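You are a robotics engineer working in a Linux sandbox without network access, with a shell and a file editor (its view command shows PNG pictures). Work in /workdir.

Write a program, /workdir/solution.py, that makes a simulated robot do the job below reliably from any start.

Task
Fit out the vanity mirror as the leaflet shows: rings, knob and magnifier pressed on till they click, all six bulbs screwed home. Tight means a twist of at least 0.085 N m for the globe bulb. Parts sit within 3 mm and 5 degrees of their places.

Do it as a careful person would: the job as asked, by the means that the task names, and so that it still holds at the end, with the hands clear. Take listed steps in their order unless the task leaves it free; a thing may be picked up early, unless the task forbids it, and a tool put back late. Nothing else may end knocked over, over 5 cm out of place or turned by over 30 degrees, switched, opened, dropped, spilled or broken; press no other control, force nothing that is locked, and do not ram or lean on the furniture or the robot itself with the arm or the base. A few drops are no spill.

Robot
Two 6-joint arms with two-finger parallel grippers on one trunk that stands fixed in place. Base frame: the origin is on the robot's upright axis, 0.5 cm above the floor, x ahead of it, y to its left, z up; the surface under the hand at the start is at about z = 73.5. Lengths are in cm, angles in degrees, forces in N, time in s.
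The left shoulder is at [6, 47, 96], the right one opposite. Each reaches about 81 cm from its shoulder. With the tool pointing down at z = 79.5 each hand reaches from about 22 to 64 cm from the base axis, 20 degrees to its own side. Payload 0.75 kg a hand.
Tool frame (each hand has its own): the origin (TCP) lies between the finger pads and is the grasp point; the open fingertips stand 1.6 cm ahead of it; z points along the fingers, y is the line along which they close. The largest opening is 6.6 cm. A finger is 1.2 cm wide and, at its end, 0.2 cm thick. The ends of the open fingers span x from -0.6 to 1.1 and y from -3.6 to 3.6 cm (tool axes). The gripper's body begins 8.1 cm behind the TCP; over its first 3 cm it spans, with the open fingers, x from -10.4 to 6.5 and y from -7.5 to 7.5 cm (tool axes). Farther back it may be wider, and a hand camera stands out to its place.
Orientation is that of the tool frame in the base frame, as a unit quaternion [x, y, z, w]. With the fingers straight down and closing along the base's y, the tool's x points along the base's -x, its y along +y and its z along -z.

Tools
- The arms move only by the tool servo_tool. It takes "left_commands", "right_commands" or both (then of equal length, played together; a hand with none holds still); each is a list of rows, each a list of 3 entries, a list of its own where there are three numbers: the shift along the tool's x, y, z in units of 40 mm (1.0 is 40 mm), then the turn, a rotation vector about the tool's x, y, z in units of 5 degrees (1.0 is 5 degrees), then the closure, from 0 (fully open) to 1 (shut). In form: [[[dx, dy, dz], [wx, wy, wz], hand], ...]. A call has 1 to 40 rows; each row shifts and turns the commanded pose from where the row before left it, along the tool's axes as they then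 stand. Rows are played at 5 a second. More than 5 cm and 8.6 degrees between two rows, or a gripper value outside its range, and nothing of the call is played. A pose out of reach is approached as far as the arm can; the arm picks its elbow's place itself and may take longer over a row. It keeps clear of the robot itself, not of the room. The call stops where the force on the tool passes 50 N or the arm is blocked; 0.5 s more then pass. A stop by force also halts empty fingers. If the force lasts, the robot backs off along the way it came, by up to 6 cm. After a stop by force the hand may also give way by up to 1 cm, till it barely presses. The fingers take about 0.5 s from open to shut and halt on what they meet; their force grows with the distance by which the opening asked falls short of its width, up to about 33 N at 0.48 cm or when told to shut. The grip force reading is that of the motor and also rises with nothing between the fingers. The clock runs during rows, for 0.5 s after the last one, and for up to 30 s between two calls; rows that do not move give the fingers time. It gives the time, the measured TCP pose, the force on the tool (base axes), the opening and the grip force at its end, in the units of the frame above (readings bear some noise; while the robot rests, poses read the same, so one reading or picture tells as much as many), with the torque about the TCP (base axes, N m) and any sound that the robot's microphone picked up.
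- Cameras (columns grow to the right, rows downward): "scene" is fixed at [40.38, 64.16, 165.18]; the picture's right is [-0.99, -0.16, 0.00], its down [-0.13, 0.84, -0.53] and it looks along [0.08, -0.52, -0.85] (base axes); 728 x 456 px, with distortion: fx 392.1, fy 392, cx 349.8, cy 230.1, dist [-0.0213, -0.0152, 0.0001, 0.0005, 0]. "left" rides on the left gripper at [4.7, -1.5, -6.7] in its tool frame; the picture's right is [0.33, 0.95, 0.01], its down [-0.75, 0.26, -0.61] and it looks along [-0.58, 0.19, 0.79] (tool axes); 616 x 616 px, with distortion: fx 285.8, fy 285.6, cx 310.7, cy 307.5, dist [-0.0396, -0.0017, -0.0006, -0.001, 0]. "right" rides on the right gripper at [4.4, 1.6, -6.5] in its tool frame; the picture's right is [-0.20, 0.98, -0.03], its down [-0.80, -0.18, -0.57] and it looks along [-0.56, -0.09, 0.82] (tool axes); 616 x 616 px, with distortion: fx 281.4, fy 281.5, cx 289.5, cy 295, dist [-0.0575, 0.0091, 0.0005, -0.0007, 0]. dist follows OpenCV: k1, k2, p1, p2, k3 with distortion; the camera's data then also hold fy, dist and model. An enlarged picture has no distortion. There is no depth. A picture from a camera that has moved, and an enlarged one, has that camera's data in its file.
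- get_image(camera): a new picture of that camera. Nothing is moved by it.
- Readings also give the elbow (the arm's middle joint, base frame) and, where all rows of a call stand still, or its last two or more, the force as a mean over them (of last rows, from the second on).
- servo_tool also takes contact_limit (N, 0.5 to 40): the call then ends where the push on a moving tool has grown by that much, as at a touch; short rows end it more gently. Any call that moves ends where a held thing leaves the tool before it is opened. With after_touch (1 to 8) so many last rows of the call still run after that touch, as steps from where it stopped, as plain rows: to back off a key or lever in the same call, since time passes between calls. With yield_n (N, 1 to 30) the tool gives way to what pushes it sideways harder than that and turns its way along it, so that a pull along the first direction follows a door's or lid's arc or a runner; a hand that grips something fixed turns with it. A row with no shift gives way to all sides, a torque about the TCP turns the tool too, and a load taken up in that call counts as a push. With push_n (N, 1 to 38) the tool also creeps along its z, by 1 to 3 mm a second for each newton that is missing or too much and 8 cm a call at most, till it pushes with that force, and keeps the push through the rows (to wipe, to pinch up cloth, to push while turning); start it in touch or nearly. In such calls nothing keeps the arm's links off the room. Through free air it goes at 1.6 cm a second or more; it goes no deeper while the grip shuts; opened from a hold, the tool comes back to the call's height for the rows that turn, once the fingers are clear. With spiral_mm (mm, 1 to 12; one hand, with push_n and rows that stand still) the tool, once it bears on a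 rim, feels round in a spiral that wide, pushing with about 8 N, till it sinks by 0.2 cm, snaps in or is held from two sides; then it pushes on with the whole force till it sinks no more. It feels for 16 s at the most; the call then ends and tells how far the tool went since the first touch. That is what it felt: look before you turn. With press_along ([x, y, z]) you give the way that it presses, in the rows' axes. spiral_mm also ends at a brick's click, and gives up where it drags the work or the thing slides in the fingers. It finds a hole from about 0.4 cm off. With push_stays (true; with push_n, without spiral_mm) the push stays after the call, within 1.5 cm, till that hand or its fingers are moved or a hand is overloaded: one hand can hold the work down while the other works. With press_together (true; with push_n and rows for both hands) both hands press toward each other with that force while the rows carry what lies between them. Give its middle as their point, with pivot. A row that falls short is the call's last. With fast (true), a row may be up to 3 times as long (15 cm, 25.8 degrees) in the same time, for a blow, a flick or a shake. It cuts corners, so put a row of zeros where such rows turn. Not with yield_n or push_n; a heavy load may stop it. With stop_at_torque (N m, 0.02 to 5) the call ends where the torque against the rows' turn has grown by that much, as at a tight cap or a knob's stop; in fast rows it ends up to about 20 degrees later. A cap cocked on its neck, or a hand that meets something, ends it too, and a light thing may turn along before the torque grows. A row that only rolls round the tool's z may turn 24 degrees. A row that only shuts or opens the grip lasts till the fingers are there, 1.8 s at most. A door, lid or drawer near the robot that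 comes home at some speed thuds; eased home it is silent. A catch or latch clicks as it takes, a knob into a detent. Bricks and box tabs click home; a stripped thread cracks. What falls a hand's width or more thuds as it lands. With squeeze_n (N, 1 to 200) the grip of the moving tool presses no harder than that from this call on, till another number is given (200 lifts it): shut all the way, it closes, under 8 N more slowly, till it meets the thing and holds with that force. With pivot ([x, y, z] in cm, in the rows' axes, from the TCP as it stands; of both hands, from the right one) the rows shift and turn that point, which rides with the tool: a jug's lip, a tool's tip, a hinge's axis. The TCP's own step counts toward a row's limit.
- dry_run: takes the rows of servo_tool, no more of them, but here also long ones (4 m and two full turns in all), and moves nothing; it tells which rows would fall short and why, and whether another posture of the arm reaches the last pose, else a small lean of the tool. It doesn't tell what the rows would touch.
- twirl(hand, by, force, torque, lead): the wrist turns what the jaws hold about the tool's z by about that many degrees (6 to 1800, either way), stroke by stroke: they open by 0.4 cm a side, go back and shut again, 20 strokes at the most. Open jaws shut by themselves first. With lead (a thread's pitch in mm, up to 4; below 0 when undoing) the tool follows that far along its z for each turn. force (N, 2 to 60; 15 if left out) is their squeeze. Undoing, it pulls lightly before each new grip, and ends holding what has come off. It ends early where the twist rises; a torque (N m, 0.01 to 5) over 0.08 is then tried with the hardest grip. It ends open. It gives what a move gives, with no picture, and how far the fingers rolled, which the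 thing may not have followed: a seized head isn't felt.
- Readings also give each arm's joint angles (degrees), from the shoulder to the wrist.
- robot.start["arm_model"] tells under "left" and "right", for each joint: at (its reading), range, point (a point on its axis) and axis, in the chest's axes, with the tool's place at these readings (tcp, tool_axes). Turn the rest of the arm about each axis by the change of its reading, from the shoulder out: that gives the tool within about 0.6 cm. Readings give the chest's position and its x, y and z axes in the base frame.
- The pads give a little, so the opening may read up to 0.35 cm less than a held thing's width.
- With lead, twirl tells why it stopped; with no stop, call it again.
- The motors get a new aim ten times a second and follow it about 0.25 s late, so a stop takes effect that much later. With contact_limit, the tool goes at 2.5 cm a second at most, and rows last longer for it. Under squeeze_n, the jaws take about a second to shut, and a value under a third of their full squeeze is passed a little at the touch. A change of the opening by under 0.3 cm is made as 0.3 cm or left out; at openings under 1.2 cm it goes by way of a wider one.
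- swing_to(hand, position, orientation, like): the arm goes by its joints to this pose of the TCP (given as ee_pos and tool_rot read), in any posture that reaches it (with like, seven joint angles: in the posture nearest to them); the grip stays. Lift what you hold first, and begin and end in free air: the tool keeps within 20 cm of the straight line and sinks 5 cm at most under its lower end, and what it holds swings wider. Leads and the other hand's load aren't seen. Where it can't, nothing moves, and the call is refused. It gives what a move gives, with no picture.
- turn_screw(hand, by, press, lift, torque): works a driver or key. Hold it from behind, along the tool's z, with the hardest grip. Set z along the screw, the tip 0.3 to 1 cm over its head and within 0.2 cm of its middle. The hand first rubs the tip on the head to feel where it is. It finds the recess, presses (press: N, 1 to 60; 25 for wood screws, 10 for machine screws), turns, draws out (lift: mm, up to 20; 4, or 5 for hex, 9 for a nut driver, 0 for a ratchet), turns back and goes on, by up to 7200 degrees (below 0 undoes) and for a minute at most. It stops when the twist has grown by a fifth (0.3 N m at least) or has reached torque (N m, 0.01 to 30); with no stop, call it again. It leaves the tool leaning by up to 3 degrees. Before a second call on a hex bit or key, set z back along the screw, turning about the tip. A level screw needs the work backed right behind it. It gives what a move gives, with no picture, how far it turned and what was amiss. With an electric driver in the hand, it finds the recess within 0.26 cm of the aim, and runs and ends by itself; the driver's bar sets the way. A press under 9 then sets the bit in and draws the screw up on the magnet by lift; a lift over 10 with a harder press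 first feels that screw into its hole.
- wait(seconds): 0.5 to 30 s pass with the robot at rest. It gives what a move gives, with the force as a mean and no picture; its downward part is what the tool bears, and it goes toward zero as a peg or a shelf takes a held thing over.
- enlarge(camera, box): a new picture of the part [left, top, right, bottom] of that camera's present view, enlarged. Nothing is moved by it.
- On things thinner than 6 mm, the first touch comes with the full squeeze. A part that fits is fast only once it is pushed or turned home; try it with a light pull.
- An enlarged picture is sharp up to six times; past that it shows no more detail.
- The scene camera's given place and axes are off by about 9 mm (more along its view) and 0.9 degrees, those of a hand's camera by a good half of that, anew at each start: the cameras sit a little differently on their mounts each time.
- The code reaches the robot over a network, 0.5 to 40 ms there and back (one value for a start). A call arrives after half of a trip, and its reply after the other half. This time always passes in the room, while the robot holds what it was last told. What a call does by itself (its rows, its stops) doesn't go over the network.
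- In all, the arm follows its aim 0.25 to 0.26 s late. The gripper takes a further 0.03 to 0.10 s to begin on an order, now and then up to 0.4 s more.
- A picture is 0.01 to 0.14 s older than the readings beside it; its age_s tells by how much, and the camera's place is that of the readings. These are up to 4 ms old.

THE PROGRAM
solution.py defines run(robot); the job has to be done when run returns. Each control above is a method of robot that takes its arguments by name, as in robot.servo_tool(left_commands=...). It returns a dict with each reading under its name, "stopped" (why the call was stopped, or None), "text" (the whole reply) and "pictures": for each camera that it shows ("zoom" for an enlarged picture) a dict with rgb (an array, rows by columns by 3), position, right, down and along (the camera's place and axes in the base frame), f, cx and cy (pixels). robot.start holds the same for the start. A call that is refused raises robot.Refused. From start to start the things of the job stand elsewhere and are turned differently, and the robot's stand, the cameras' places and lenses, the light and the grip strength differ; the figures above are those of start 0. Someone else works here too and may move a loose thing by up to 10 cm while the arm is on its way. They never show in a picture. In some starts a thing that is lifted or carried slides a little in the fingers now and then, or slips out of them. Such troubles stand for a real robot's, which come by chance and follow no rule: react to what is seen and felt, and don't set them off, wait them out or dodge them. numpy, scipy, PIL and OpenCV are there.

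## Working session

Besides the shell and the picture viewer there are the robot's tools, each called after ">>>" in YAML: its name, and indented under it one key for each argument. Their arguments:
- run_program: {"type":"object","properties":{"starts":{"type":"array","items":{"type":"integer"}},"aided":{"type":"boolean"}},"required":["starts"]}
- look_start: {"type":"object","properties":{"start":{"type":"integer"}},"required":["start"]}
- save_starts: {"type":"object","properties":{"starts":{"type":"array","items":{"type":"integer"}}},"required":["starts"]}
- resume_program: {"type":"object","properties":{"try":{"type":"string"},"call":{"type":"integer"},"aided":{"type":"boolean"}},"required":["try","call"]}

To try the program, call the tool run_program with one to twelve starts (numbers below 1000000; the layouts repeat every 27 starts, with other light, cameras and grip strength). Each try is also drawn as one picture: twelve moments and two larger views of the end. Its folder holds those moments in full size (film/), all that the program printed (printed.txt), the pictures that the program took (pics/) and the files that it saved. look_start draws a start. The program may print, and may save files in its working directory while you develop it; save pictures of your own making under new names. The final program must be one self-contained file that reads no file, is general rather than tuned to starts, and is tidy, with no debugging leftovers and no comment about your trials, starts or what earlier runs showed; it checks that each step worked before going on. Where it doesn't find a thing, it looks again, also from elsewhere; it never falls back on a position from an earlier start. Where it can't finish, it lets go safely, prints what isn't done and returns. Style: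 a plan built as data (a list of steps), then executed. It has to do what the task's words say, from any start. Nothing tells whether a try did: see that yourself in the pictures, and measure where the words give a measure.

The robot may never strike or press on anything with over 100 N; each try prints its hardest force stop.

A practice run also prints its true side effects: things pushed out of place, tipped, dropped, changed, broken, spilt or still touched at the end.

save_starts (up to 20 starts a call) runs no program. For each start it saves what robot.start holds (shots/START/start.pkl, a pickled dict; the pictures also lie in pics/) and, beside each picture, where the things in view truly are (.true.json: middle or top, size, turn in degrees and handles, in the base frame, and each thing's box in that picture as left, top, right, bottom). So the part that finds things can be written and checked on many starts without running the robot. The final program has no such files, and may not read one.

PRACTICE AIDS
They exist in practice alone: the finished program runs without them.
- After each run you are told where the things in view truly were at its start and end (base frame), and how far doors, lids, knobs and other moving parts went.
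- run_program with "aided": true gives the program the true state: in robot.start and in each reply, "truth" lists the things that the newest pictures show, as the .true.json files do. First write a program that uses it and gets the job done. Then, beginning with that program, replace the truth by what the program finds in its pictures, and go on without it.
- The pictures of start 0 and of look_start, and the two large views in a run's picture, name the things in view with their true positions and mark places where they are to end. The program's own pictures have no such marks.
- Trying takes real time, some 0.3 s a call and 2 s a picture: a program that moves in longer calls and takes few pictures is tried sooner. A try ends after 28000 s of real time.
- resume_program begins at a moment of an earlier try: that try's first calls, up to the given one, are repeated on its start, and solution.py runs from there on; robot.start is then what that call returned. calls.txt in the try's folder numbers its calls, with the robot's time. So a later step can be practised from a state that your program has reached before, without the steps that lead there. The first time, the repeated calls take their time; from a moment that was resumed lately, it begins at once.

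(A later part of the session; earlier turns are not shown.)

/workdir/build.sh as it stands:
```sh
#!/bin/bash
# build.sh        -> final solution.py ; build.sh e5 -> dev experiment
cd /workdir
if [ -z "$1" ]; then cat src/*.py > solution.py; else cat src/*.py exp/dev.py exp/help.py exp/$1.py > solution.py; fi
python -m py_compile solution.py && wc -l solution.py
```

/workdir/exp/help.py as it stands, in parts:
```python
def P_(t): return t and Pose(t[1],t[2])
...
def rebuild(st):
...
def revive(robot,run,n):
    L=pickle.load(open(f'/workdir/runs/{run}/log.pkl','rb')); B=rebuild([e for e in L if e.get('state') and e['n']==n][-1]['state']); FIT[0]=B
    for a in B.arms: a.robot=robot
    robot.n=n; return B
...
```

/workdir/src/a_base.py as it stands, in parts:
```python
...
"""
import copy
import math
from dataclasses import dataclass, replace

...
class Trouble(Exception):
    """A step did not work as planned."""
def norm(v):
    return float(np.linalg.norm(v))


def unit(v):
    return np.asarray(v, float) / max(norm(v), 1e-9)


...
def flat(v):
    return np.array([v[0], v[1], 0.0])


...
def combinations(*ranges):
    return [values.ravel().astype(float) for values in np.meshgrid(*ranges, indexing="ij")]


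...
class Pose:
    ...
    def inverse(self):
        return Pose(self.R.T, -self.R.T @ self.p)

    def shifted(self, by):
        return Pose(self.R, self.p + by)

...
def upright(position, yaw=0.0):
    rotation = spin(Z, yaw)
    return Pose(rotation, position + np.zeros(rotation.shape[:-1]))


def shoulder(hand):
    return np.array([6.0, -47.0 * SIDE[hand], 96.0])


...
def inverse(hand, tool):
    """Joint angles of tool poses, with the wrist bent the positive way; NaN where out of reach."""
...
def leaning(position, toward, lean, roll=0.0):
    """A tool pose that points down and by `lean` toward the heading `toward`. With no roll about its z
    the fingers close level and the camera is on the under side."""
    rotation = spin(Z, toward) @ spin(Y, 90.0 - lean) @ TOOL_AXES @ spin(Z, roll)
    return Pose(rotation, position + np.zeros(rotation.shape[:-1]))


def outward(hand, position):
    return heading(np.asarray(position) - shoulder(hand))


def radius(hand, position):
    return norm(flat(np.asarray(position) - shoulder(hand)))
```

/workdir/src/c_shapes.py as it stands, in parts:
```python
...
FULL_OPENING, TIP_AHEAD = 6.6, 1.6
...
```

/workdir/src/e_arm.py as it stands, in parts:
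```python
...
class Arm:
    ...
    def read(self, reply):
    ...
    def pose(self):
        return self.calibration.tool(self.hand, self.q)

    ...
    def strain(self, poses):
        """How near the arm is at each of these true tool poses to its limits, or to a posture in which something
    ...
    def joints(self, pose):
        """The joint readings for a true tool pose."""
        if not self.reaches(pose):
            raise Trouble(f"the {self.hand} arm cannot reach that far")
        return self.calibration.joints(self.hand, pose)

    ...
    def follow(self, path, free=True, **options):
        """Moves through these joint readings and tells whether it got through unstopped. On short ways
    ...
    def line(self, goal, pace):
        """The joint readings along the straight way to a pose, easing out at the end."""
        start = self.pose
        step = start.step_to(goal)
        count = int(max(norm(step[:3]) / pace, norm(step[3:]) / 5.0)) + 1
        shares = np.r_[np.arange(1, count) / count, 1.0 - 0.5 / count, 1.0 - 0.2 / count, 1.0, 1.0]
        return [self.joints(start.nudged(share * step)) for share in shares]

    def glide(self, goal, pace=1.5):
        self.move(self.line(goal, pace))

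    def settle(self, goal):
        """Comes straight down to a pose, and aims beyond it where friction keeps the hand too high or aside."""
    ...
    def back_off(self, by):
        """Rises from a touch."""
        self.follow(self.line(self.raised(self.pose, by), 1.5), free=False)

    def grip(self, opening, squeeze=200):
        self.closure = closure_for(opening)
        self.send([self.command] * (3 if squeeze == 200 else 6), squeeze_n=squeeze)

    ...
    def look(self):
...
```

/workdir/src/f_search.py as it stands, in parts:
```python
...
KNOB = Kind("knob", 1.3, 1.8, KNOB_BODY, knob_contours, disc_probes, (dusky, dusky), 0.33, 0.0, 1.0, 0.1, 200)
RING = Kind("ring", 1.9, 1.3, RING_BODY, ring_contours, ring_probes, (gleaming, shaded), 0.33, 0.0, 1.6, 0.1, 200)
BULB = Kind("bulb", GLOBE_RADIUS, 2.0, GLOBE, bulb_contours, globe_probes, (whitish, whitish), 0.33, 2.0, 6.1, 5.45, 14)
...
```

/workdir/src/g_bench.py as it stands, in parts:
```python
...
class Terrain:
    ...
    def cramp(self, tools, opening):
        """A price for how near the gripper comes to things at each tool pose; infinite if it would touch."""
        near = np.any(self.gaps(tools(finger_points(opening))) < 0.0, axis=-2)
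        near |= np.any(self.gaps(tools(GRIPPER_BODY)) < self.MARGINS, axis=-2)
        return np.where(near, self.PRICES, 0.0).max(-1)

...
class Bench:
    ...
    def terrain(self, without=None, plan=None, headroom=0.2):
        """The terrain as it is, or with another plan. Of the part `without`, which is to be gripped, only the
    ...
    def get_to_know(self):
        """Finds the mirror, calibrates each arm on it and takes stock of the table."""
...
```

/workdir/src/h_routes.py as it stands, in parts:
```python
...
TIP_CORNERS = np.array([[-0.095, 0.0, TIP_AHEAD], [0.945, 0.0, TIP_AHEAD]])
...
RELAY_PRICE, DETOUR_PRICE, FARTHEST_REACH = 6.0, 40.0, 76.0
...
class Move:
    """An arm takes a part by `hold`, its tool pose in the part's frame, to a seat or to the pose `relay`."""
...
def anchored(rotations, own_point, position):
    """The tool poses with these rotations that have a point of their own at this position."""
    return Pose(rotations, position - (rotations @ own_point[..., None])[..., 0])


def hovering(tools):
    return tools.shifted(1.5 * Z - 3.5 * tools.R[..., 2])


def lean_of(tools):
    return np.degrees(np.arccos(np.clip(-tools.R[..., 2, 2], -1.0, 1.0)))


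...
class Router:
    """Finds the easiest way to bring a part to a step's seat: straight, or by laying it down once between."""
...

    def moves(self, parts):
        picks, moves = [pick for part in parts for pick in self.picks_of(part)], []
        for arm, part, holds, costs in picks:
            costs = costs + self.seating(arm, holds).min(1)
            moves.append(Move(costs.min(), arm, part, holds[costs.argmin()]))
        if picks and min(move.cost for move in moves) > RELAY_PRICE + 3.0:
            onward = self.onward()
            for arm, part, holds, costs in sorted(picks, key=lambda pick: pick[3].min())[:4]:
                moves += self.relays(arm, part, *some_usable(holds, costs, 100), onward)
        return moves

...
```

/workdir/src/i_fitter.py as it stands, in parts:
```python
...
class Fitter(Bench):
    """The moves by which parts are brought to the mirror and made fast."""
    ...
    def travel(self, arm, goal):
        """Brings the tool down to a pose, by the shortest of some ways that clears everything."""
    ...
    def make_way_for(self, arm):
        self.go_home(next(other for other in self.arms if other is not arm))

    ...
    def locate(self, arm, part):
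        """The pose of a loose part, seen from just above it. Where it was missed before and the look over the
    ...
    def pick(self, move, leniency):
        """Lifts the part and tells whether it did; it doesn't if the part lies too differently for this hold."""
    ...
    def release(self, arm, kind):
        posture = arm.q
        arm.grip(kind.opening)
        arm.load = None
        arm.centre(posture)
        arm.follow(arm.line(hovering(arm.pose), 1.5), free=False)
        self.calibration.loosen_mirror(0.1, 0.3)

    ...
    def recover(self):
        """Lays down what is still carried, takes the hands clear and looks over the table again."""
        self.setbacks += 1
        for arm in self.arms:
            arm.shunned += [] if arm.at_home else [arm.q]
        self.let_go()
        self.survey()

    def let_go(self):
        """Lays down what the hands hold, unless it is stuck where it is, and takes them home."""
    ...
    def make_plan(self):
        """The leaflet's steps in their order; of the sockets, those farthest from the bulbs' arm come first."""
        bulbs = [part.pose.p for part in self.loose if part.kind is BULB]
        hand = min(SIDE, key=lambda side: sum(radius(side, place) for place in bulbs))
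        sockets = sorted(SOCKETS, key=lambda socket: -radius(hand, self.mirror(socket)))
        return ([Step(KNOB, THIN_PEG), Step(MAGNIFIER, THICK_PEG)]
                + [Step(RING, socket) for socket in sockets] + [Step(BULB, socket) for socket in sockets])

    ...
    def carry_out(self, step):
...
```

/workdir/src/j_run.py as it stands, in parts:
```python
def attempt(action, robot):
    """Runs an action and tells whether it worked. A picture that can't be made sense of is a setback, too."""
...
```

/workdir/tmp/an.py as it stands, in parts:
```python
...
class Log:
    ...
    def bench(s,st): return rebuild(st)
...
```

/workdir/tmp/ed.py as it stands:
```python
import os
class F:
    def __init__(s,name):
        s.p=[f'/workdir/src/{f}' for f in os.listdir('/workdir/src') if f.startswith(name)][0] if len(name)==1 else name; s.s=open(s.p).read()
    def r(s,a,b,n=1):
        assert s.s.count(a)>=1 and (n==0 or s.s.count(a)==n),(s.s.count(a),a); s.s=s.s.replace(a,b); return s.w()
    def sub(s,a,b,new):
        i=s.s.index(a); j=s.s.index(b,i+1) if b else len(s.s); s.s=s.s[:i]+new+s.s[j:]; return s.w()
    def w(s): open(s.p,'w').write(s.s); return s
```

View /workdir/runs/038_start332/film.png

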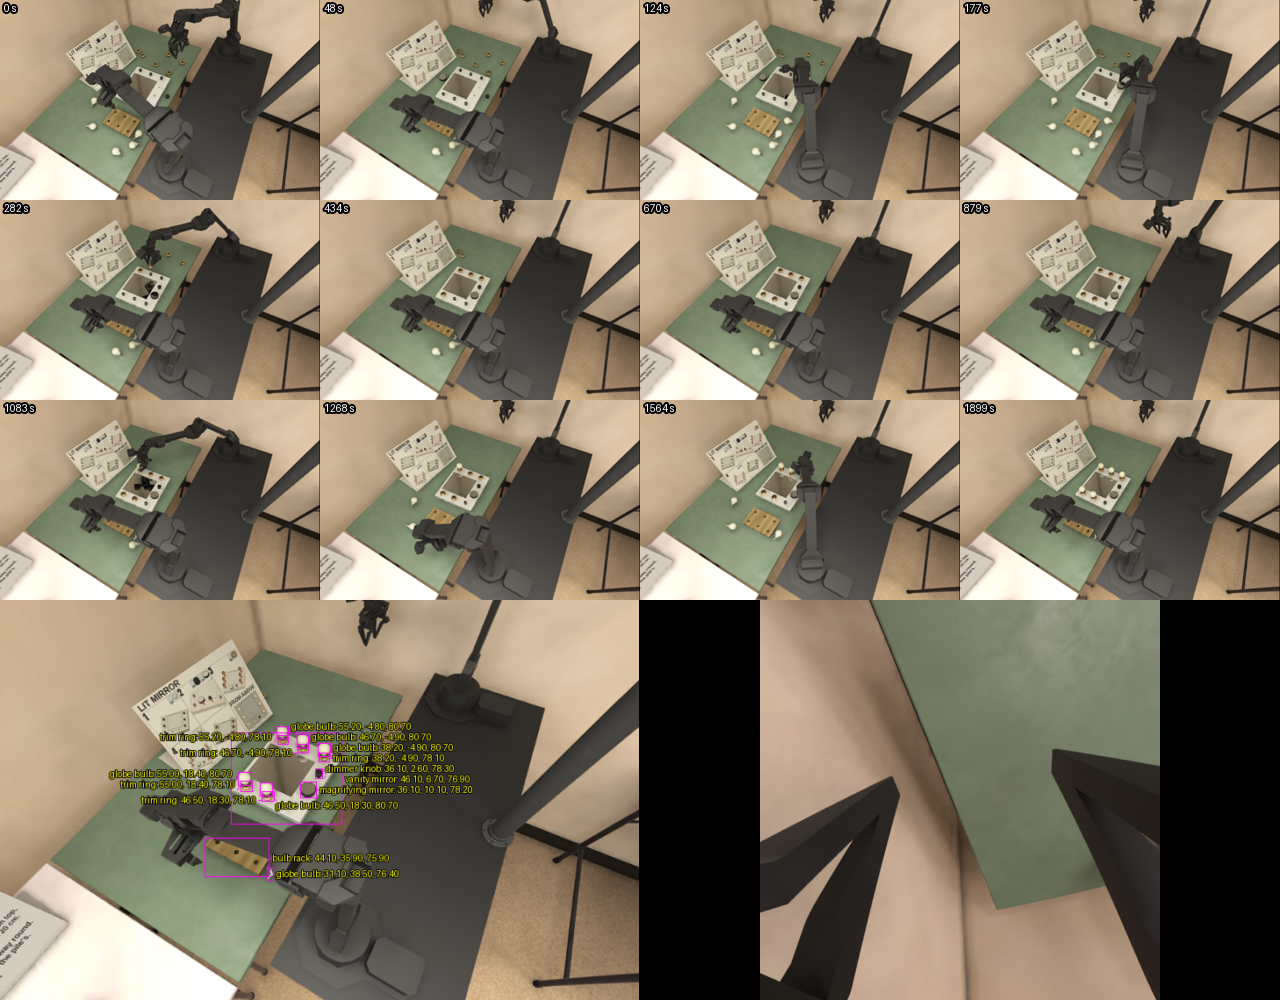

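```bash
cd /workdir && cat > exp/e30.py <<'E'
def main(robot):
    fitter = Fitter(robot); fitter.get_to_know(); fitter.plan = fitter.make_plan()
    far=max((p for p in fitter.loose if p.kind in (RING,KNOB)),key=lambda p:radius('right',p.pose.p)); print(far.kind.name,far.pose.p)
    step=[s for s in fitter.plan if s.kind is far.kind][0]
    move=min(Router(fitter,step).moves([far]),key=lambda m:m.cost)
    attempt(lambda: fitter.pick(move,0.),robot)
    fitter.recover(); print(robot.n,[(p.kind.name,p.pose.p) for p in fitter.loose if p.kind is far.kind],fitter.table)
E
./build.sh e30
```

```text
2192 solution.py
```

>>> run_program:
  starts: [397,332]
  aided: true

```text
start 397: the program ran to its end; ended at 189 s after 126 calls; force stops 0; side effects: none; picture: runs/050_start397/film.png
truly, at the start (base frame, cm): vanity mirror middle [47.6, 1.3, 76.6], turned -95.0 degrees; trim ring middle [40.3, -26.7, 75.2], turned 39.0 degrees; trim ring middle [50.6, -34.1, 75.2], turned -4.0 degrees; trim ring middle [53.1, -18.4, 75.2], turned -68.0 degrees; trim ring middle [35.1, -20.4, 75.2], turned 36.0 degrees; trim ring middle [41.3, -16.9, 75.2], turned -161.0 degrees; trim ring middle [57.6, -36.5, 75.2], turned 97.0 degrees; globe bulb middle [35.4, 23.4, 76.1], turned -158.0 degrees; globe bulb middle [35.9, 45.4, 76.1], turned -150.0 degrees; globe bulb middle [66.4, 12.5, 76.1], turned 175.0 degrees; globe bulb middle [62.4, 33.2, 76.0], turned 48.0 degrees; globe bulb middle [56.1, 42.0, 76.1], turned -91.0 degrees; globe bulb middle [65.7, 22.3, 76.1], turned -112.0 degrees; dimmer knob middle [70.7, -28.5, 75.4], turned -82.0 degrees; magnifying mirror middle [38.7, -39.2, 75.3], turned -58.0 degrees; bulb rack middle [49.0,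 30.8, 75.6], turned -93.0 degrees
truly, at the end (base frame, cm): vanity mirror middle [47.6, 1.3, 76.6], turned -95.0 degrees; trim ring middle [40.3, -26.7, 75.2], turned 39.0 degrees; trim ring middle [50.6, -34.1, 75.2], turned -4.0 degrees; trim ring middle [53.1, -18.4, 75.2], turned -68.0 degrees; trim ring middle [35.1, -20.4, 75.2], turned 36.0 degrees; trim ring middle [41.3, -16.9, 75.2], turned -161.0 degrees; trim ring middle [57.6, -36.5, 75.2], turned 97.0 degrees; globe bulb middle [35.4, 23.4, 76.1], turned -158.0 degrees; globe bulb middle [35.9, 45.4, 76.1], turned -150.0 degrees; globe bulb middle [66.4, 12.5, 76.1], turned 175.0 degrees; globe bulb middle [62.4, 33.2, 76.0], turned 48.0 degrees; globe bulb middle [56.1, 42.0, 76.1], turned -91.0 degrees; globe bulb middle [65.7, 22.3, 76.1], turned -112.0 degrees; dimmer knob middle [46.6, -48.2, 75.4], turned 39.0 degrees; magnifying mirror middle [38.7, -39.2, 75.3], turned -58.0 degrees; bulb rack middle [49.0, 30.8, 75.6], turned -93.0 degrees
knob [ 70.  -28.5  74.4]
126 [('knob', array([ 46.5 , -48.5 ,  74.41]))] 74.4100496969031
calls 126 pics 49 t 189 cpu 35

start 332: the program ran to its end; ended at 189 s after 126 calls; force stops 0; side effects: none; picture: runs/050_start332/film.png
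truly, at the start (base frame, cm): vanity mirror middle [45.7, 7.4, 76.9], turned -87.0 degrees; trim ring middle [69.3, -22.5, 75.5], turned 160.0 degrees; trim ring middle [50.0, -16.1, 75.5], turned 26.0 degrees; trim ring middle [37.2, -13.8, 75.5], turned 145.0 degrees; trim ring middle [63.8, -19.9, 75.5], turned -163.0 degrees; trim ring middle [46.0, -30.9, 75.5], turned 158.0 degrees; trim ring middle [32.7, -27.9, 75.5], turned -20.0 degrees; globe bulb middle [68.5, 33.5, 76.4], turned 12.0 degrees; globe bulb middle [29.6, 27.3, 76.4], turned 115.0 degrees; globe bulb middle [35.3, 52.4, 76.3], turned 87.0 degrees; globe bulb middle [58.6, 47.4, 76.4], turned -69.0 degrees; globe bulb middle [31.1, 38.5, 76.4], turned -8.0 degrees; globe bulb middle [29.5, 43.9, 76.4], turned 137.0 degrees; dimmer knob middle [28.3, 5.5, 75.7], turned -116.0 degrees; magnifying mirror middle [64.1, 6.6, 75.6], turned -77.0 degrees; bulb rack middle [44.1, 35.9, 75.9], turned -89.0 degrees
truly, at the end (base frame, cm): vanity mirror middle [45.7, 7.4, 76.9], turned -87.0 degrees; trim ring middle [37.3, -38.9, 75.5], turned -50.0 degrees; trim ring middle [50.0, -16.1, 75.5], turned 26.0 degrees; trim ring middle [37.2, -13.8, 75.5], turned 145.0 degrees; trim ring middle [63.8, -19.9, 75.5], turned -163.0 degrees; trim ring middle [46.0, -30.9, 75.5], turned 158.0 degrees; trim ring middle [32.7, -27.9, 75.5], turned -20.0 degrees; globe bulb middle [68.5, 33.5, 76.4], turned 12.0 degrees; globe bulb middle [35.3, 52.4, 76.3], turned 87.0 degrees; globe bulb middle [58.6, 47.4, 76.4], turned -69.0 degrees; globe bulb middle [31.1, 38.5, 76.4], turned -8.0 degrees; globe bulb middle [29.5, 43.9, 76.4], turned 137.0 degrees; dimmer knob middle [28.3, 5.5, 75.7], turned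 -116.0 degrees; magnifying mirror middle [64.1, 6.6, 75.6], turned -77.0 degrees; bulb rack middle [44.1, 35.9, 75.9], turned -89.0 degrees
ring [ 69.   -22.5   74.64]
126 [('ring', array([ 32.5 , -28.  ,  74.64])), ('ring', array([ 45.5 , -31.  ,  74.64])), ('ring', array([ 37.  , -14.  ,  74.64])), ('ring', array([ 37.  , -39.  ,  74.64])), ('ring', array([ 50.  , -16.  ,  74.64])), ('ring', array([ 63.5 , -20.  ,  74.64]))] 74.6358275561054
calls 126 pics 49 t 189 cpu 35
```

```bash
cd /workdir && grep -n "get_image" runs/049_start397/calls.txt | sed -n 24,50p | tr '\n' ' '; sed -n 104,114p runs/049_start397/calls.txt; cat > exp/e31.py <<'E'
def tips_on(B,arm,part):
    kind,toward=part.kind,outward(arm.hand,part.pose.p)
    shorts,turns,leans=combinations(np.arange(0.0,kind.radius-0.25,0.1),range(-12,13,3),range(30,58,1))
    places=upright(part.pose.p,toward)(kind.height*Z-shorts[:,None]*X)
    tools=anchored(leaning(part.pose.p,toward+turns,leans).R,TIP_CORNERS[1],places)
    T=B.terrain(without=part)
    costs=arm.strain(tools)+T.cramp(tools,0.0)+20*shorts
    k=costs.argmin(); print('touch',costs[k],shorts[k],turns[k],leans[k],arm.calibration.joints(arm.hand,tools[k]))
    return tools[k],-upright(np.zeros(3),toward)(X)
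def rep(B,arm,part,tag):
    tip=arm.pose(TIP_CORNERS[1]); print(SPY[0].n,tag,upright(part.pose.p,outward(arm.hand,part.pose.p)).inverse()(tip),'q',arm.q,'F',arm.force,arm.stopped)
def tr(robot,name,p): return [(t['centre'],t.get('tilt')) for t in robot.truth if name in t['name'] and norm(np.array(t['centre'])-p)<9]
def start(robot,run,n):
    B=revive(robot,run,n); arm=B.arms[1]; return B,arm
def main(robot):
    B,arm=start(robot,'038_start332',450); part=[p for p in B.loose if p.kind is RING][0]
    tool,inw=tips_on(B,arm,part)
    B.travel(arm,hovering(tool)); part.pose=B.locate(arm,part); print(part.pose.p,tr(robot,'ring',part.pose.p))
    tool,inw=tips_on(B,arm,part)
    arm.grip(0.0); arm.glide(tool.shifted(1.2*Z)); rep(B,arm,part,'over'); arm.look()
    arm.settle(tool); rep(B,arm,part,'on'); arm.look()
    for k in range(1,5):
        arm.follow([arm.joints(tool.shifted(-0.4*Z+(k-1+s)*inw)) for s in (.25,.5,.75,1)],free=False); rep(B,arm,part,'drag'); arm.look(); print(tr(robot,'ring',part.pose.p))
    arm.back_off(3); arm.grip(FULL_OPENING); arm.look(); print(tr(robot,'ring',part.pose.p))
E
./build.sh e31
```

```text
53:53 79.1 s get_image 55:55 83.3 s get_image 57:57 86.0 s get_image 63:63 107.5 s get_image 73:73 121.1 s get_image 75:75 123.8 s get_image 77:77 125.5 s get_image 79:79 127.4 s get_image 81:81 129.4 s get_image 83:83 132.3 s get_image 85:85 134.0 s get_image 87:87 135.8 s get_image 89:89 137.5 s get_image 91:91 139.3 s get_image 94:94 144.3 s get_image 96:96 147.1 s get_image 98:98 148.6 s get_image 100:100 150.4 s get_image 102:102 152.1 s get_image 104:104 155.1 s get_image 106:106 156.8 s get_image 108:108 158.6 s get_image 110:110 160.3 s get_image 112:112 162.1 s get_image 119:119 183.3 s get_image 121:121 186.0 s get_image 123:123 187.6 s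 get_image 104 155.1 s get_image
105 156.8 s servo_tool
106 156.8 s get_image
107 158.6 s servo_tool
108 158.6 s get_image
109 160.3 s servo_tool
110 160.3 s get_image
111 162.0 s servo_tool
112 162.1 s get_image
113 164.6 s servo_tool
114 177.2 s servo_tool
2209 solution.py
```

>>> resume_program:
  try: "038_start332"
  call: 450
  aided: true

```text
start 332: the program ran to its end; ended at 684 s after 20 calls; force stops 0; side effects: none; picture: runs/051_start332/film.png
truly, at the start (base frame, cm): vanity mirror middle [45.7, 7.4, 76.9], turned -87.0 degrees; trim ring middle [69.3, -22.5, 75.5], turned 160.0 degrees; trim ring middle [50.0, -16.1, 75.5], turned 26.0 degrees; trim ring middle [37.2, -13.8, 75.5], turned 145.0 degrees; trim ring middle [63.8, -19.9, 75.5], turned -163.0 degrees; trim ring middle [46.0, -30.9, 75.5], turned 158.0 degrees; trim ring middle [32.7, -27.9, 75.5], turned -20.0 degrees; globe bulb middle [68.5, 33.5, 76.4], turned 12.0 degrees; globe bulb middle [29.6, 27.3, 76.4], turned 115.0 degrees; globe bulb middle [35.3, 52.4, 76.3], turned 87.0 degrees; globe bulb middle [58.6, 47.4, 76.4], turned -69.0 degrees; globe bulb middle [31.1, 38.5, 76.4], turned -8.0 degrees; globe bulb middle [29.5, 43.9, 76.4], turned 137.0 degrees; dimmer knob middle [28.3, 5.5, 75.7], turned -116.0 degrees; magnifying mirror middle [64.1, 6.6, 75.6], turned -77.0 degrees; bulb rack middle [44.1, 35.9, 75.9], turned -89.0 degrees
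truly, at the end (base frame, cm): vanity mirror middle [45.6, 7.4, 76.9], turned -87.0 degrees; trim ring middle [73.3, -23.7, 75.5], turned 159.0 degrees; trim ring middle [46.8, -4.1, 78.1], turned -76.0 degrees; trim ring middle [55.3, -3.6, 78.1], turned 11.0 degrees; trim ring middle [45.5, 19.0, 78.1], turned -88.0 degrees; trim ring middle [38.3, -4.6, 78.1], turned 10.0 degrees; trim ring middle [54.0, 19.5, 78.1], turned -170.0 degrees; globe bulb middle [68.5, 33.5, 76.4], turned 12.0 degrees; globe bulb middle [29.6, 27.3, 76.4], turned 115.0 degrees; globe bulb middle [35.3, 52.4, 76.3], turned 87.0 degrees; globe bulb middle [58.6, 47.4, 76.4], turned -69.0 degrees; globe bulb middle [31.1, 38.5, 76.4], turned -8.0 degrees; globe bulb middle [29.5, 43.9, 76.4], turned 137.0 degrees; dimmer knob middle [35.9, 2.9, 78.3], turned -102.0 degrees; magnifying mirror middle [35.5, 10.4, 78.2], turned -2.0 degrees; bulb rack middle [44.1, 35.9, 75.9], turned -89.0 degrees
touch 6.842303705993537 0.0 12.0 57.0 [ 17.38  69.91  44.29  48.34  15.52 -63.36]
[ 76.68 -22.46  74.75] [([76.8, -22.3, 75.5], 0)]
touch 10.649289011986028 0.2 12.0 57.0 [ 17.37  69.81  44.42  48.4   15.51 -63.42]
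456 over [-0.41  0.08  2.24] q [ 17.39  68.01  45.99  46.88  15.97 -61.72] F [-7.8 -1.6  4.6] None
458 on [-0.42  0.04  1.07] q [ 17.37  69.59  45.09  48.6   15.57 -63.8 ] F [-7.9 -0.4  4.5] None
460 drag [-1.02 -0.07  0.99] q [ 17.28  67.81  49.56  59.72  13.63 -74.89] F [ 7.5  1.8 -1.3] None
[([76.2, -22.6, 75.5], 0)]
462 drag [-2.06 -0.1   0.98] q [ 17.19  65.26  54.88  69.71  12.79 -85.4 ] F [ 6.8  2.1 -0.4] None
[([75.3, -23.0, 75.5], 0)]
464 drag [-2.99 -0.12  1.  ] q [ 17.12  63.18  59.21  78.7   12.42 -94.8 ] F [ 6.8  2.9 -1.5] None
[([74.4, -23.3, 75.5], 0)]
466 drag [-3.96 -0.15  1.03] q [  17.02   61.19   63.59   89.92   12.43 -106.29] F [ 7.   2.  -1.5] None
[([73.5, -23.6, 75.5], 0)]
[([73.3, -23.7, 75.5], 0)]
calls 470 pics 8 t 684 cpu 1
```

```bash
cd /workdir && python - <<'E'
exec(open('/workdir/tmp/ed.py').read())
F('h').r('''        """Parts that lie at the seat, or that the finished mirror would wall in, are taken first."""''',
'''        """Parts that lie at the seat, or that the finished mirror would wall in, are taken first. None if no
        part can be gripped."""''')
F('h').r('''                return min(moves, key=lambda move: move.cost)
        raise Trouble(f"no {self.kind.name} lies where it can be taken")
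''','''                return min(moves, key=lambda move: move.cost)
        return None

    def best_touch(self, parts):
        """How an arm can best set its shut fingertips on top of one of these flat parts, to drag it nearer."""
        moves = []
        shorts, turns, leans = combinations(np.arange(0.0, self.kind.radius - 0.35, 0.1), range(-15, 16, 3), range(40, 59))
        for arm, part in ((arm, part) for arm in self.bench.arms for part in parts if part.kind is self.kind is not BULB):
            facing, terrain = upright(part.pose.p, outward(arm.hand, part.pose.p)), self.bench.terrain(without=part)
            tools = facing @ anchored(leaning(Z, turns, leans).R, TIP_CORNERS[1], self.kind.height * Z - shorts[:, None] * X)
            costs = 20.0 * shorts + sum(arm.strain(poses) + terrain.cramp(poses, 0.0)
                                        for poses in (tools, tools.shifted(-DRAG * facing.R[:, 0])))
            moves.append(Move(costs.min(), arm, part, part.pose.inverse() @ tools[costs.argmin()]))
        if not any(np.isfinite(move.cost) for move in moves):
            raise Trouble(f"no {self.kind.name} lies where it can be taken")
        return min(moves, key=lambda move: move.cost)
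''')
F('h').r("RELAY_PRICE, DETOUR_PRICE, FARTHEST_REACH = 6.0, 40.0, 76.0","RELAY_PRICE, DETOUR_PRICE, FARTHEST_REACH, DRAG = 6.0, 40.0, 76.0, 4.0")
F('i').r('''    def measure_load(self, arm, view):''','''    def draw_near(self, step):
        """Drags a part that lies too far off for a grip toward the arm, with the fingertips on its top."""
        move = Router(self, step).best_touch(self.loose)
        arm, part = move.arm, move.part
        self.make_way_for(arm)
        arm.grip(FULL_OPENING)
        self.travel(arm, hovering(part.pose @ move.hold))
        part.pose = self.locate(arm, part)
        touch = part.pose @ Router(self, step).best_touch([part]).hold
        inward = unit(flat(shoulder(arm.hand) - part.pose.p))
        arm.grip(0.0)
        arm.glide(touch.shifted(1.2 * Z))
        arm.settle(touch)
        arm.follow([arm.joints(touch.shifted(by * inward - 0.4 * Z)) for by in np.linspace(0.0, DRAG, 17)], free=False)
        arm.back_off(3.0)
        arm.grip(FULL_OPENING)
        part.pose = part.pose.shifted(0.8 * DRAG * inward)

    def measure_load(self, arm, view):''')
F('i').r('''            if self.pick(move, leniency):
''','''            if move is None:
                self.draw_near(step)
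            elif self.pick(move, leniency):
''')
E
cat > exp/e32.py <<'E'
def tr(robot,name): return [(t['centre'],t.get('tilt')) for t in robot.truth if name in t['name']]
def main(robot):
    L=pickle.load(open('/workdir/runs/050_start397/log.pkl','rb')); now=robot.start; robot.start=L[0]['r']; del L
    B=Fitter(robot); B.get_to_know(); B.plan=B.make_plan(); print([(p.pose.p) for p in B.loose if p.kind is KNOB],tr(robot,'knob'),robot.n)
    print(attempt(lambda:B.carry_out(B.plan[0]),robot))
E
./build.sh e32
```

```text
2225 solution.py
```

>>> resume_program:
  try: "049_start397"
  call: 113
  aided: true

```text
start 397: the program ran to its end; ended at 406 s after 147 calls; force stops 0; side effects: none; picture: runs/052_start397/film.png
truly, at the start (base frame, cm): vanity mirror middle [47.6, 1.3, 76.6], turned -95.0 degrees; trim ring middle [40.3, -26.7, 75.2], turned 39.0 degrees; trim ring middle [50.6, -34.1, 75.2], turned -4.0 degrees; trim ring middle [53.1, -18.4, 75.2], turned -68.0 degrees; trim ring middle [35.1, -20.4, 75.2], turned 36.0 degrees; trim ring middle [41.3, -16.9, 75.2], turned -161.0 degrees; trim ring middle [57.6, -36.5, 75.2], turned 97.0 degrees; globe bulb middle [35.4, 23.4, 76.1], turned -158.0 degrees; globe bulb middle [35.9, 45.4, 76.1], turned -150.0 degrees; globe bulb middle [66.4, 12.5, 76.1], turned 175.0 degrees; globe bulb middle [62.4, 33.2, 76.0], turned 48.0 degrees; globe bulb middle [56.1, 42.0, 76.1], turned -91.0 degrees; globe bulb middle [65.7, 22.3, 76.1], turned -112.0 degrees; dimmer knob middle [70.7, -28.5, 75.4], turned -82.0 degrees; magnifying mirror middle [38.7, -39.2, 75.3], turned -58.0 degrees; bulb rack middle [49.0, 30.8, 75.6], turned -93.0 degrees
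truly, at the end (base frame, cm): vanity mirror middle [47.6, 1.3, 76.6], turned -95.0 degrees; trim ring middle [40.3, -26.7, 75.2], turned 39.0 degrees; trim ring middle [50.6, -34.1, 75.2], turned -4.0 degrees; trim ring middle [53.1, -18.4, 75.2], turned -68.0 degrees; trim ring middle [35.1, -20.4, 75.2], turned 36.0 degrees; trim ring middle [41.3, -16.9, 75.2], turned -161.0 degrees; trim ring middle [57.6, -36.5, 75.2], turned 97.0 degrees; globe bulb middle [35.9, 45.4, 76.1], turned -150.0 degrees; globe bulb middle [66.4, 12.5, 76.1], turned 175.0 degrees; globe bulb middle [56.1, 42.0, 76.1], turned -91.0 degrees; globe bulb middle [65.7, 22.3, 76.1], turned -112.0 degrees; dimmer knob middle [79.1, -28.2, 75.4], turned -92.0 degrees; magnifying mirror middle [38.7, -39.2, 75.3], turned -58.0 degrees; bulb rack middle [49.0, 30.8, 75.6], turned -93.0 degrees; leaflet middle [82.3, 8.2, 87.8], turned -95.0 degrees
[array([ 78.5 , -27.5 ,  74.42])] [([79.1, -28.2, 75.4], 0)] 58
Setback: no knob could be brought to its place
False
calls 147 pics 36 t 406 cpu 26
```

```bash
cd /workdir && python tmp/an.py 052 58 150 | head -40; cat > tmp/d2.py <<'E'
NOSHOW=1
exec(open('/workdir/tmp/an.py').read())
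G=Log(sys.argv[1]); lo,hi=map(int,sys.argv[2:4]); B=None
for e in G.L:
    if e.get('state'): B=rebuild(e['state'])
    if e.get('tag')=='<locate': P=P_(e['result']); F=upright(P.p,outward('right',P.p))
    if e['call']!='note' and lo<=e.get('n',0)<=hi:
        r=e['r']
        if 'right_ee_pos' in r:
            a=B.arms[1]; a.read(r); print(e['n'],F.inverse()(a.pose(TIP_CORNERS[1])),F.inverse()(a.pose(TIP_CORNERS[0])),a.q,a.force,a.opening,round(float(lean_of(a.pose))))
        else: print(e['n'],[(F.inverse()(t['centre']),t['tilt']) for t in r.get('truth',[]) if 'knob' in t['name']])
E
python tmp/d2.py 052 64 82
```

```text
58 == knob [  4. -10.] t 252
64 [-3.53  0.16  4.81] [-2.99  0.28  5.69] [ 10.73  58.66  61.08  73.72  13.41 -83.49] [-5.32 -0.48  4.03] 0.0 58
65 [-0.89  0.07  2.46] [-0.34  0.19  3.34] [ 10.99  68.08  46.29  54.62  15.06 -63.48] [-7.1  0.3  5.2] 0.0 57
66 [-0.6   0.04  1.9 ] [-0.06  0.16  2.78] [ 10.95  69.64  44.48  55.45  15.02 -64.26] [-5.7 -0.6  5.8] 0.0 58
67 [-4.83 -0.04  0.29] [-4.28  0.07  1.17] [  10.58   61.89   64.16   98.09   12.6  -108.41] [ 6.3  2.5 -6.7] 0.0 57
68 [-5.1   0.09  2.21] [-4.54  0.21  3.07] [ 10.8   58.76  65.95  89.23  12.1  -99.48] [ 3.9  0.4 -5.2] 0.0 56
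69 [-5.1   0.09  2.22] [-4.54  0.21  3.08] [ 10.8   58.75  65.96  89.33  12.09 -99.48] [ 4.64  0.82 -5.02] 6.59 56
70 [-5.1   0.09  2.22] [-4.54  0.21  3.08] [ 10.8   58.75  65.96  89.33  12.09 -99.48] [ 5.25  0.89 -5.07] 6.59 56
71 [-5.29  0.2   5.38] [-4.71  0.32  6.23] [ 11.02  54.42  67.54  74.58  12.11 -84.32] [ 5.7  0.7 -5.5] 6.59 56
72 [-5.94  0.09  5.57] [-5.2   0.09  6.3 ] [14.62 54.3  60.58 -0.11 19.87 -1.5 ] [-7.9 -3.   0. ] 6.59 44
73 [-5.94  0.09  5.59] [-5.2   0.09  6.32] [14.62 54.3  60.5  -0.11 20.   -1.5 ] [-7.8 -2.9  0.6] 6.59 44
74 [-5.77 -0.07  3.95] [-5.03 -0.07  4.68] [14.43 56.38 59.84  0.4  18.38 -2.  ] [-8.4 -2.3  2.5] 6.59 45
75 [(array([ 0.11, -0.08,  1.14]), 0)]
76 [-5.86 -0.04  3.98] [-5.12 -0.04  4.71] [14.43 56.39 59.84  0.4  18.37 -2.  ] [-8.49 -2.27  2.26] 6.59 45
77 [-6.14 -0.02  5.31] [-5.39 -0.02  6.02] [14.54 54.74 59.81 -0.49 21.18 -1.2 ] [ 6.8  1.5 -3.4] 6.59 43
78 [-3.63 -0.69  6.35] [-3.08 -0.57  7.23] [ 10.08  56.81  61.8   70.31  13.56 -80.19] [-0.2  0.7  2.3] 6.59 58
79 [-3.63 -0.67  6.35] [-3.08 -0.56  7.23] [ 10.07  56.82  61.78  70.3   13.61 -80.2 ] [0.2 0.4 1.4] 6.59 58
80 [-3.6  -0.58  5.01] [-3.06 -0.47  5.89] [ 10.07  58.5   61.28  75.19  13.48 -85.01] [-3.3 -0.7  3.3] 6.59 58
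81 [(array([ 0.02, -0.05,  1.18]), 0)]
82 [-3.48 -0.68  5.06] [-2.94 -0.56  5.95] [ 10.12  58.53  61.31  77.01  13.13 -87.09] [-2.88 -0.84  2.71] 0.0 58Traceback (most recent call last):
  File "/workdir/tmp/an.py", line 37, in <module>
    G=Log(sys.argv[1]); G.show(*map(int,sys.argv[2:4]))
                        ~~~~~~^^^^^^^^^^^^^^^^^^^^^^^^^
  File "/workdir/tmp/an.py", line 26, in show
    elif t=='<best_move': print(e['n'],'move',f'{R[1]:.1f}',R[2],R[3][2][2],'lean',round(float(lean_of(P_(R[3][2])@P_(R[4])))),'relay' if R[5] else '',R[5][2] if R[5] else '')
                                                 ~^^^
TypeError: 'NoneType' object is not subscriptable
```

```bash
cd /workdir && python - <<'E'
exec(open('/workdir/tmp/ed.py').read())
F('/workdir/tmp/an.py').r("elif t=='<best_move':","elif t=='<best_move' and R:")
F('h').sub('    def best_touch','    def moves(','''    def best_nip(self, parts):
        """How an arm can best nip the near side of one of these flat parts, to drag it nearer."""
        kind, moves = self.kind, []
        shorts, turns, leans = combinations(np.arange(-0.3, 0.7 * kind.radius, 0.05), range(-15, 16, 3), range(40, 59))
        nips = anchored(leaning(Z, turns, leans).R, TIP_CORNERS[0], (kind.height - 0.2) * Z - shorts[:, None] * X)
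        for arm, part in ((arm, part) for arm in self.bench.arms for part in parts if part.kind is kind is not BULB):
            facing, terrain = upright(part.pose.p, outward(arm.hand, part.pose.p)), self.bench.terrain(without=part)
            costs = 30.0 * shorts + sum(arm.strain(tools) + terrain.cramp(tools, kind.opening)
                                        for tools in (facing @ nips, facing @ nips.shifted(-DRAG * X)))
            moves.append(Move(costs.min(), arm, part, part.pose.inverse() @ facing @ nips[costs.argmin()]))
        if not any(np.isfinite(move.cost) for move in moves):
            raise Trouble(f"no {kind.name} lies where it can be taken")
        return min(moves, key=lambda move: move.cost)

''')
F('i').sub('    def draw_near','    def measure_load','''    def draw_near(self, step):
        """Nips a part that lies too far off for a grip, and drags it over the table toward the arm."""
        move = Router(self, step).best_nip(self.loose)
        arm, part = move.arm, move.part
        self.make_way_for(arm)
        arm.grip(FULL_OPENING)
        self.travel(arm, hovering(part.pose @ move.hold))
        part.pose = self.locate(arm, part)
        nip = part.pose @ Router(self, step).best_nip([part]).hold
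        way = DRAG * unit(flat(shoulder(arm.hand) - part.pose.p))
        arm.grip(part.kind.opening)
        arm.settle(nip)
        arm.grip(0.0, 8)
        arm.follow(arm.line(nip.shifted(way), 0.5), free=False)
        part.pose = part.pose.shifted(way * (arm.opening > part.kind.radius))
        self.release(arm, part.kind)

''')
E
cat > exp/e33.py <<'E'
def main(robot):
    B=revive(robot,'052_start397',58); B.plan=B.make_plan()
    print(attempt(lambda:B.draw_near(B.plan[0]),robot)); B.arms[1].grip(6.6); B.arms[1].look()
E
./build.sh e33; sed -n 1,3p runs/052_start397/calls.txt; tail -1 runs/052_start397/calls.txt
```

```text
2222 solution.py
1 1.9 s swing_to
2 3.5 s swing_to
3 6.0 s servo_tool
260 405.8 s get_image
```

>>> resume_program:
  try: "052_start397"
  call: 171
  aided: true

```text
start 397: the program ran to its end; ended at 263 s after 8 calls; force stops 0; side effects: none; picture: runs/053_start397/film.png
truly, at the start (base frame, cm): vanity mirror middle [47.6, 1.3, 76.6], turned -95.0 degrees; trim ring middle [40.3, -26.7, 75.2], turned 39.0 degrees; trim ring middle [50.6, -34.1, 75.2], turned -4.0 degrees; trim ring middle [53.1, -18.4, 75.2], turned -68.0 degrees; trim ring middle [35.1, -20.4, 75.2], turned 36.0 degrees; trim ring middle [41.3, -16.9, 75.2], turned -161.0 degrees; trim ring middle [57.6, -36.5, 75.2], turned 97.0 degrees; globe bulb middle [35.4, 23.4, 76.1], turned -158.0 degrees; globe bulb middle [35.9, 45.4, 76.1], turned -150.0 degrees; globe bulb middle [66.4, 12.5, 76.1], turned 175.0 degrees; globe bulb middle [62.4, 33.2, 76.0], turned 48.0 degrees; globe bulb middle [56.1, 42.0, 76.1], turned -91.0 degrees; globe bulb middle [65.7, 22.3, 76.1], turned -112.0 degrees; dimmer knob middle [70.7, -28.5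, 75.4], turned -82.0 degrees; magnifying mirror middle [38.7, -39.2, 75.3], turned -58.0 degrees; bulb rack middle [49.0, 30.8, 75.6], turned -93.0 degrees
truly, at the end (base frame, cm): vanity mirror middle [47.6, 1.3, 76.6], turned -95.0 degrees; trim ring middle [40.3, -26.7, 75.2], turned 39.0 degrees; trim ring middle [50.6, -34.1, 75.2], turned -4.0 degrees; trim ring middle [53.1, -18.4, 75.2], turned -68.0 degrees; trim ring middle [35.1, -20.4, 75.2], turned 36.0 degrees; trim ring middle [41.3, -16.9, 75.2], turned -161.0 degrees; trim ring middle [57.6, -36.5, 75.2], turned 97.0 degrees; globe bulb middle [35.4, 23.4, 76.1], turned -158.0 degrees; globe bulb middle [35.9, 45.4, 76.1], turned -150.0 degrees; globe bulb middle [66.4, 12.5, 76.1], turned 175.0 degrees; globe bulb middle [56.1, 42.0, 76.1], turned -91.0 degrees; globe bulb middle [65.7, 22.3, 76.1], turned -112.0 degrees; dimmer knob middle [79.1, -28.2, 75.4], turned -92.0 degrees; magnifying mirror middle [38.7, -39.2, 75.3], turned -58.0 degrees; bulb rack middle [49.0, 30.8, 75.6], turned -93.0 degrees; leaflet middle [82.3, 8.2, 87.8], turned -95.0 degrees
Setback: the right arm cannot reach that far
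False
calls 66 pics 2 t 263 cpu 1
```

```bash
cd /workdir && cat > tmp/d3.py <<'E'
NOSHOW=1
exec(open('/workdir/tmp/an.py').read())
G=Log(sys.argv[1])
for e in G.L:
    if e.get('state'): B=rebuild(e['state'])
    if e.get('tag')=='<locate': P=P_(e['result']); F=upright(P.p,outward('right',P.p)); print('locate',P.p,radius('right',P.p),B.table)
    if e.get('tag')=='>line':
        g=P_(e['args'][1]); print(e['n'],'line from',e['args'][0][2],'to',B.calibration.joints('right',g),'F' in globals() and F.inverse()(g(TIP_CORNERS[0])),lean_of(g))
    if e.get('tag','x')[0]=='!': print(e['n'],e['tag'])
E
python tmp/d3.py 053;python tmp/d2.py 053 63 82
```

```text
Traceback (most recent call last):
  File "/workdir/tmp/d3.py", line 8, in <module>
    g=P_(e['args'][1]); print(e['n'],'line from',e['args'][0][2],'to',B.calibration.joints('right',g),'F' in globals() and F.inverse()(g(TIP_CORNERS[0])),lean_of(g))
                                                                      ^
NameError: name 'B' is not defined
Traceback (most recent call last):
  File "/workdir/tmp/d2.py", line 11, in <module>
    else: print(e['n'],[(F.inverse()(t['centre']),t['tilt']) for t in r.get('truth',[]) if 'knob' in t['name']])
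                         ^
NameError: name 'F' is not defined. Did you mean: 'f'?
```

```bash
cd /workdir && sed -i "s/^G=Log(sys.argv\[1\])$/G=Log(sys.argv[1]); B=rebuild([e for e in G.L if e.get('state')][0]['state'])/" tmp/d3.py; python tmp/d3.py 053;python tmp/d2.py 053 64 82
```

```text
61 line from [ 10.6   56.35  63.01  67.98  13.78 -78.02] to [ 10.61  58.52  62.16  75.26  13.16 -85.39] False 57.00000000000001
locate [ 78.99 -28.16  74.27] 75.38617161528158 74.41744125489208
64 line from [ 10.64  58.74  62.48  76.93  13.11 -87.38] to [ 17.47  69.99  46.34 -59.39  11.03  63.86] [-0.3  0.   1.6] 58.00000000000001
64 !line
64 [-4.06  0.06  3.91] [-3.51  0.19  4.78] [ 10.64  58.74  62.48  76.93  13.11 -87.38] [-3.76 -0.98  3.56] 3.81 57
65 [-4.06  0.07  3.92] [-3.5   0.2   4.79] [ 10.65  58.73  62.49  77.03  13.11 -87.47] [-0.27  0.1   0.63] 6.59 57
66 [(array([ 0.09, -0.07,  1.13]), 0)]
```

```bash
cd /workdir && python - <<'E'
exec(open('/workdir/tmp/ed.py').read())
F('i').sub('    def draw_near','        way = DRAG','''    def draw_near(self, step):
        """Nips a part that lies too far off for a grip, and drags it over the table toward the arm."""
        for _ in range(2):
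            move = Router(self, step).best_nip()
            arm, part = move.arm, move.part
            self.make_way_for(arm)
            arm.grip(FULL_OPENING)
            self.travel(arm, hovering(part.pose @ move.hold))
            part.pose = self.locate(arm, part)
        nip = part.pose @ move.hold
''')
F('h').r('''    def best_nip(self, parts):
        """How an arm can best nip the near side of one of these flat parts, to drag it nearer."""
        kind, moves = self.kind, []
''','''    def best_nip(self):
        """How an arm can best nip the near side of a flat part with its fingertips, to drag it nearer."""
        kind, moves = self.kind, []
        parts = [part for part in self.bench.loose if part.kind is kind and kind is not BULB]
''').r("for arm, part in ((arm, part) for arm in self.bench.arms for part in parts if part.kind is kind is not BULB):","for arm, part in itertools.product(self.bench.arms, parts):")
F('a').r("import copy\n","import copy\nimport itertools\n")
E
./build.sh e33
```

```text
2225 solution.py
```

>>> resume_program:
  try: "052_start397"
  call: 171
  aided: true

```text
start 397: the program ran to its end; ended at 279 s after 19 calls; force stops 0; side effects: none; picture: runs/054_start397/film.png
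truly, at the start (base frame, cm): vanity mirror middle [47.6, 1.3, 76.6], turned -95.0 degrees; trim ring middle [40.3, -26.7, 75.2], turned 39.0 degrees; trim ring middle [50.6, -34.1, 75.2], turned -4.0 degrees; trim ring middle [53.1, -18.4, 75.2], turned -68.0 degrees; trim ring middle [35.1, -20.4, 75.2], turned 36.0 degrees; trim ring middle [41.3, -16.9, 75.2], turned -161.0 degrees; trim ring middle [57.6, -36.5, 75.2], turned 97.0 degrees; globe bulb middle [35.4, 23.4, 76.1], turned -158.0 degrees; globe bulb middle [35.9, 45.4, 76.1], turned -150.0 degrees; globe bulb middle [66.4, 12.5, 76.1], turned 175.0 degrees; globe bulb middle [62.4, 33.2, 76.0], turned 48.0 degrees; globe bulb middle [56.1, 42.0, 76.1], turned -91.0 degrees; globe bulb middle [65.7, 22.3, 76.1], turned -112.0 degrees; dimmer knob middle [70.7, -28.5, 75.4], turned -82.0 degrees; magnifying mirror middle [38.7, -39.2, 75.3], turned -58.0 degrees; bulb rack middle [49.0, 30.8, 75.6], turned -93.0 degrees
truly, at the end (base frame, cm): vanity mirror middle [47.6, 1.3, 76.6], turned -95.0 degrees; trim ring middle [40.3, -26.7, 75.2], turned 39.0 degrees; trim ring middle [50.6, -34.1, 75.2], turned -4.0 degrees; trim ring middle [53.1, -18.4, 75.2], turned -68.0 degrees; trim ring middle [35.1, -20.4, 75.2], turned 36.0 degrees; trim ring middle [41.3, -16.9, 75.2], turned -161.0 degrees; trim ring middle [57.6, -36.5, 75.2], turned 97.0 degrees; globe bulb middle [35.4, 23.4, 76.1], turned -158.0 degrees; globe bulb middle [35.9, 45.4, 76.1], turned -150.0 degrees; globe bulb middle [66.4, 12.5, 76.1], turned 175.0 degrees; globe bulb middle [56.1, 42.0, 76.1], turned -91.0 degrees; globe bulb middle [65.7, 22.3, 76.1], turned -112.0 degrees; dimmer knob middle [75.5, -29.1, 75.4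], turned -95.0 degrees; magnifying mirror middle [38.7, -39.2, 75.3], turned -58.0 degrees; bulb rack middle [49.0, 30.8, 75.6], turned -93.0 degrees; leaflet middle [82.3, 8.2, 87.8], turned -95.0 degrees
True
calls 77 pics 3 t 279 cpu 1
```

```bash
cd /workdir && python tmp/d3.py 054;python tmp/d2.py 054 64 82
```

```text
61 line from [ 10.64  56.22  62.88  66.59  14.04 -76.52] to [ 10.61  58.52  62.16  75.26  13.16 -85.39] False 57.00000000000001
locate [ 78.99 -28.16  74.28] 75.38556967944417 74.41744125489208
64 line from [ 10.55  58.75  62.46  75.61  13.19 -85.69] to [ 10.57  55.53  63.3   66.85  13.93 -76.63] [-3.57  0.08  7.34] 56.57705128020622
67 line from [ 10.02  56.42  62.41  62.    14.4  -72.11] to [ 10.09  58.53  61.64  69.26  13.41 -79.42] [-3.44 -0.6   5.06] 55.99999999999999
locate [ 79.05 -28.09  74.28] 75.45957555847578 74.41744125489208
70 line from [ 10.01  58.79  61.71  68.4   13.72 -78.8 ] to [ 10.95  70.21  44.44  50.68  15.51 -59.76] [-0.6  0.   1.6] 55.99999999999999
72 line from [ 11.    70.41  44.51  51.23  15.6  -60.57] to [  10.67   60.75   64.74   91.02   12.02 -101.47] [-4.6  0.   1.6] 55.99999999999999
74 line from [  10.52   61.36   64.66   92.14   11.89 -102.66] to [   9.66   51.95   76.91  103.1    12.97 -114.46] [-7.55 -0.81  4.44] 55.70261883353474
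64 [-4.13 -0.04  3.79] [-3.57  0.08  4.66] [ 10.55  58.75  62.46  75.61  13.19 -85.69] [-5.99 -0.92  3.77] 6.59 57
65 [-4.44 -0.08  5.23] [-3.86  0.04  6.09] [ 10.52  56.48  63.38  66.72  13.93 -76.69] [ 4.4  1.5 -5.1] 6.59 56
66 [-4.25 -0.71  5.64] [-3.67 -0.59  6.49] [ 10.05  56.42  62.41  62.12  14.41 -72.09] [ 0.9  0.6 -2. ] 6.59 55
67 [-4.25 -0.75  5.63] [-3.67 -0.63  6.49] [ 10.02  56.42  62.41  62.    14.4  -72.11] [-0.5  0.  -3. ] 6.59 55
68 [-4.22 -0.76  3.75] [-3.65 -0.63  4.6 ] [ 10.    58.74  61.76  68.12  13.7  -78.37] [-5.  -0.4  3.8] 6.59 55
69 [(array([ 0.09, -0.07,  1.12]), 0)]
70 [-4.28 -0.78  3.74] [-3.7  -0.65  4.6 ] [ 10.01  58.79  61.71  68.4   13.72 -78.8 ] [-5.28 -0.88  4.18] 3.81 55
71 [-1.38 -0.16  0.41] [-0.81 -0.03  1.27] [ 10.85  70.19  44.86  50.9   15.74 -60.3 ] [-8.2  0.6  3.8] 3.81 56
72 [-1.27  0.01  0.45] [-0.7   0.14  1.31] [ 11.    70.41  44.51  51.23  15.6  -60.57] [-3.15 -0.53  3.  ] 2.4 56
73 [-5.24 -0.19  0.15] [-4.67 -0.07  1.01] [  10.68   61.4    64.34   90.     11.77 -100.41] [ 5.3  0.6 -5.2] 2.14 55
74 [-5.29 -0.34  0.11] [-4.72 -0.22  0.97] [  10.52   61.36   64.66   92.14   11.89 -102.66] [ 4.98  1.56 -5.56] 3.84 56
75 [-8.2  -0.99  2.88] [-7.62 -0.87  3.73] [   9.6    52.73   76.44  101.62   12.92 -112.99] [ 6.4  1.4 -5.6] 3.84 55
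76 [-8.19 -1.    2.9 ] [-7.6  -0.88  3.75] [   9.59   52.73   76.45  101.92   12.91 -113.19] [ 5.98  1.85 -4.81] 6.59 55
77 [(array([-3.69, -0.09,  1.12]), 0)]
```

```bash
cd /workdir && cat > exp/e33.py <<'E'
def main(robot):
    if robot.start['t']<400: B=revive(robot,'052_start397',58); B.plan=B.make_plan()
    else: B=revive(robot,'038_start332',450)
    step=[s for s in B.plan if not s.done][0]
    print(attempt(lambda:B.carry_out(step),robot)); B.let_go()
E
./build.sh e33
```

```text
2227 solution.py
```

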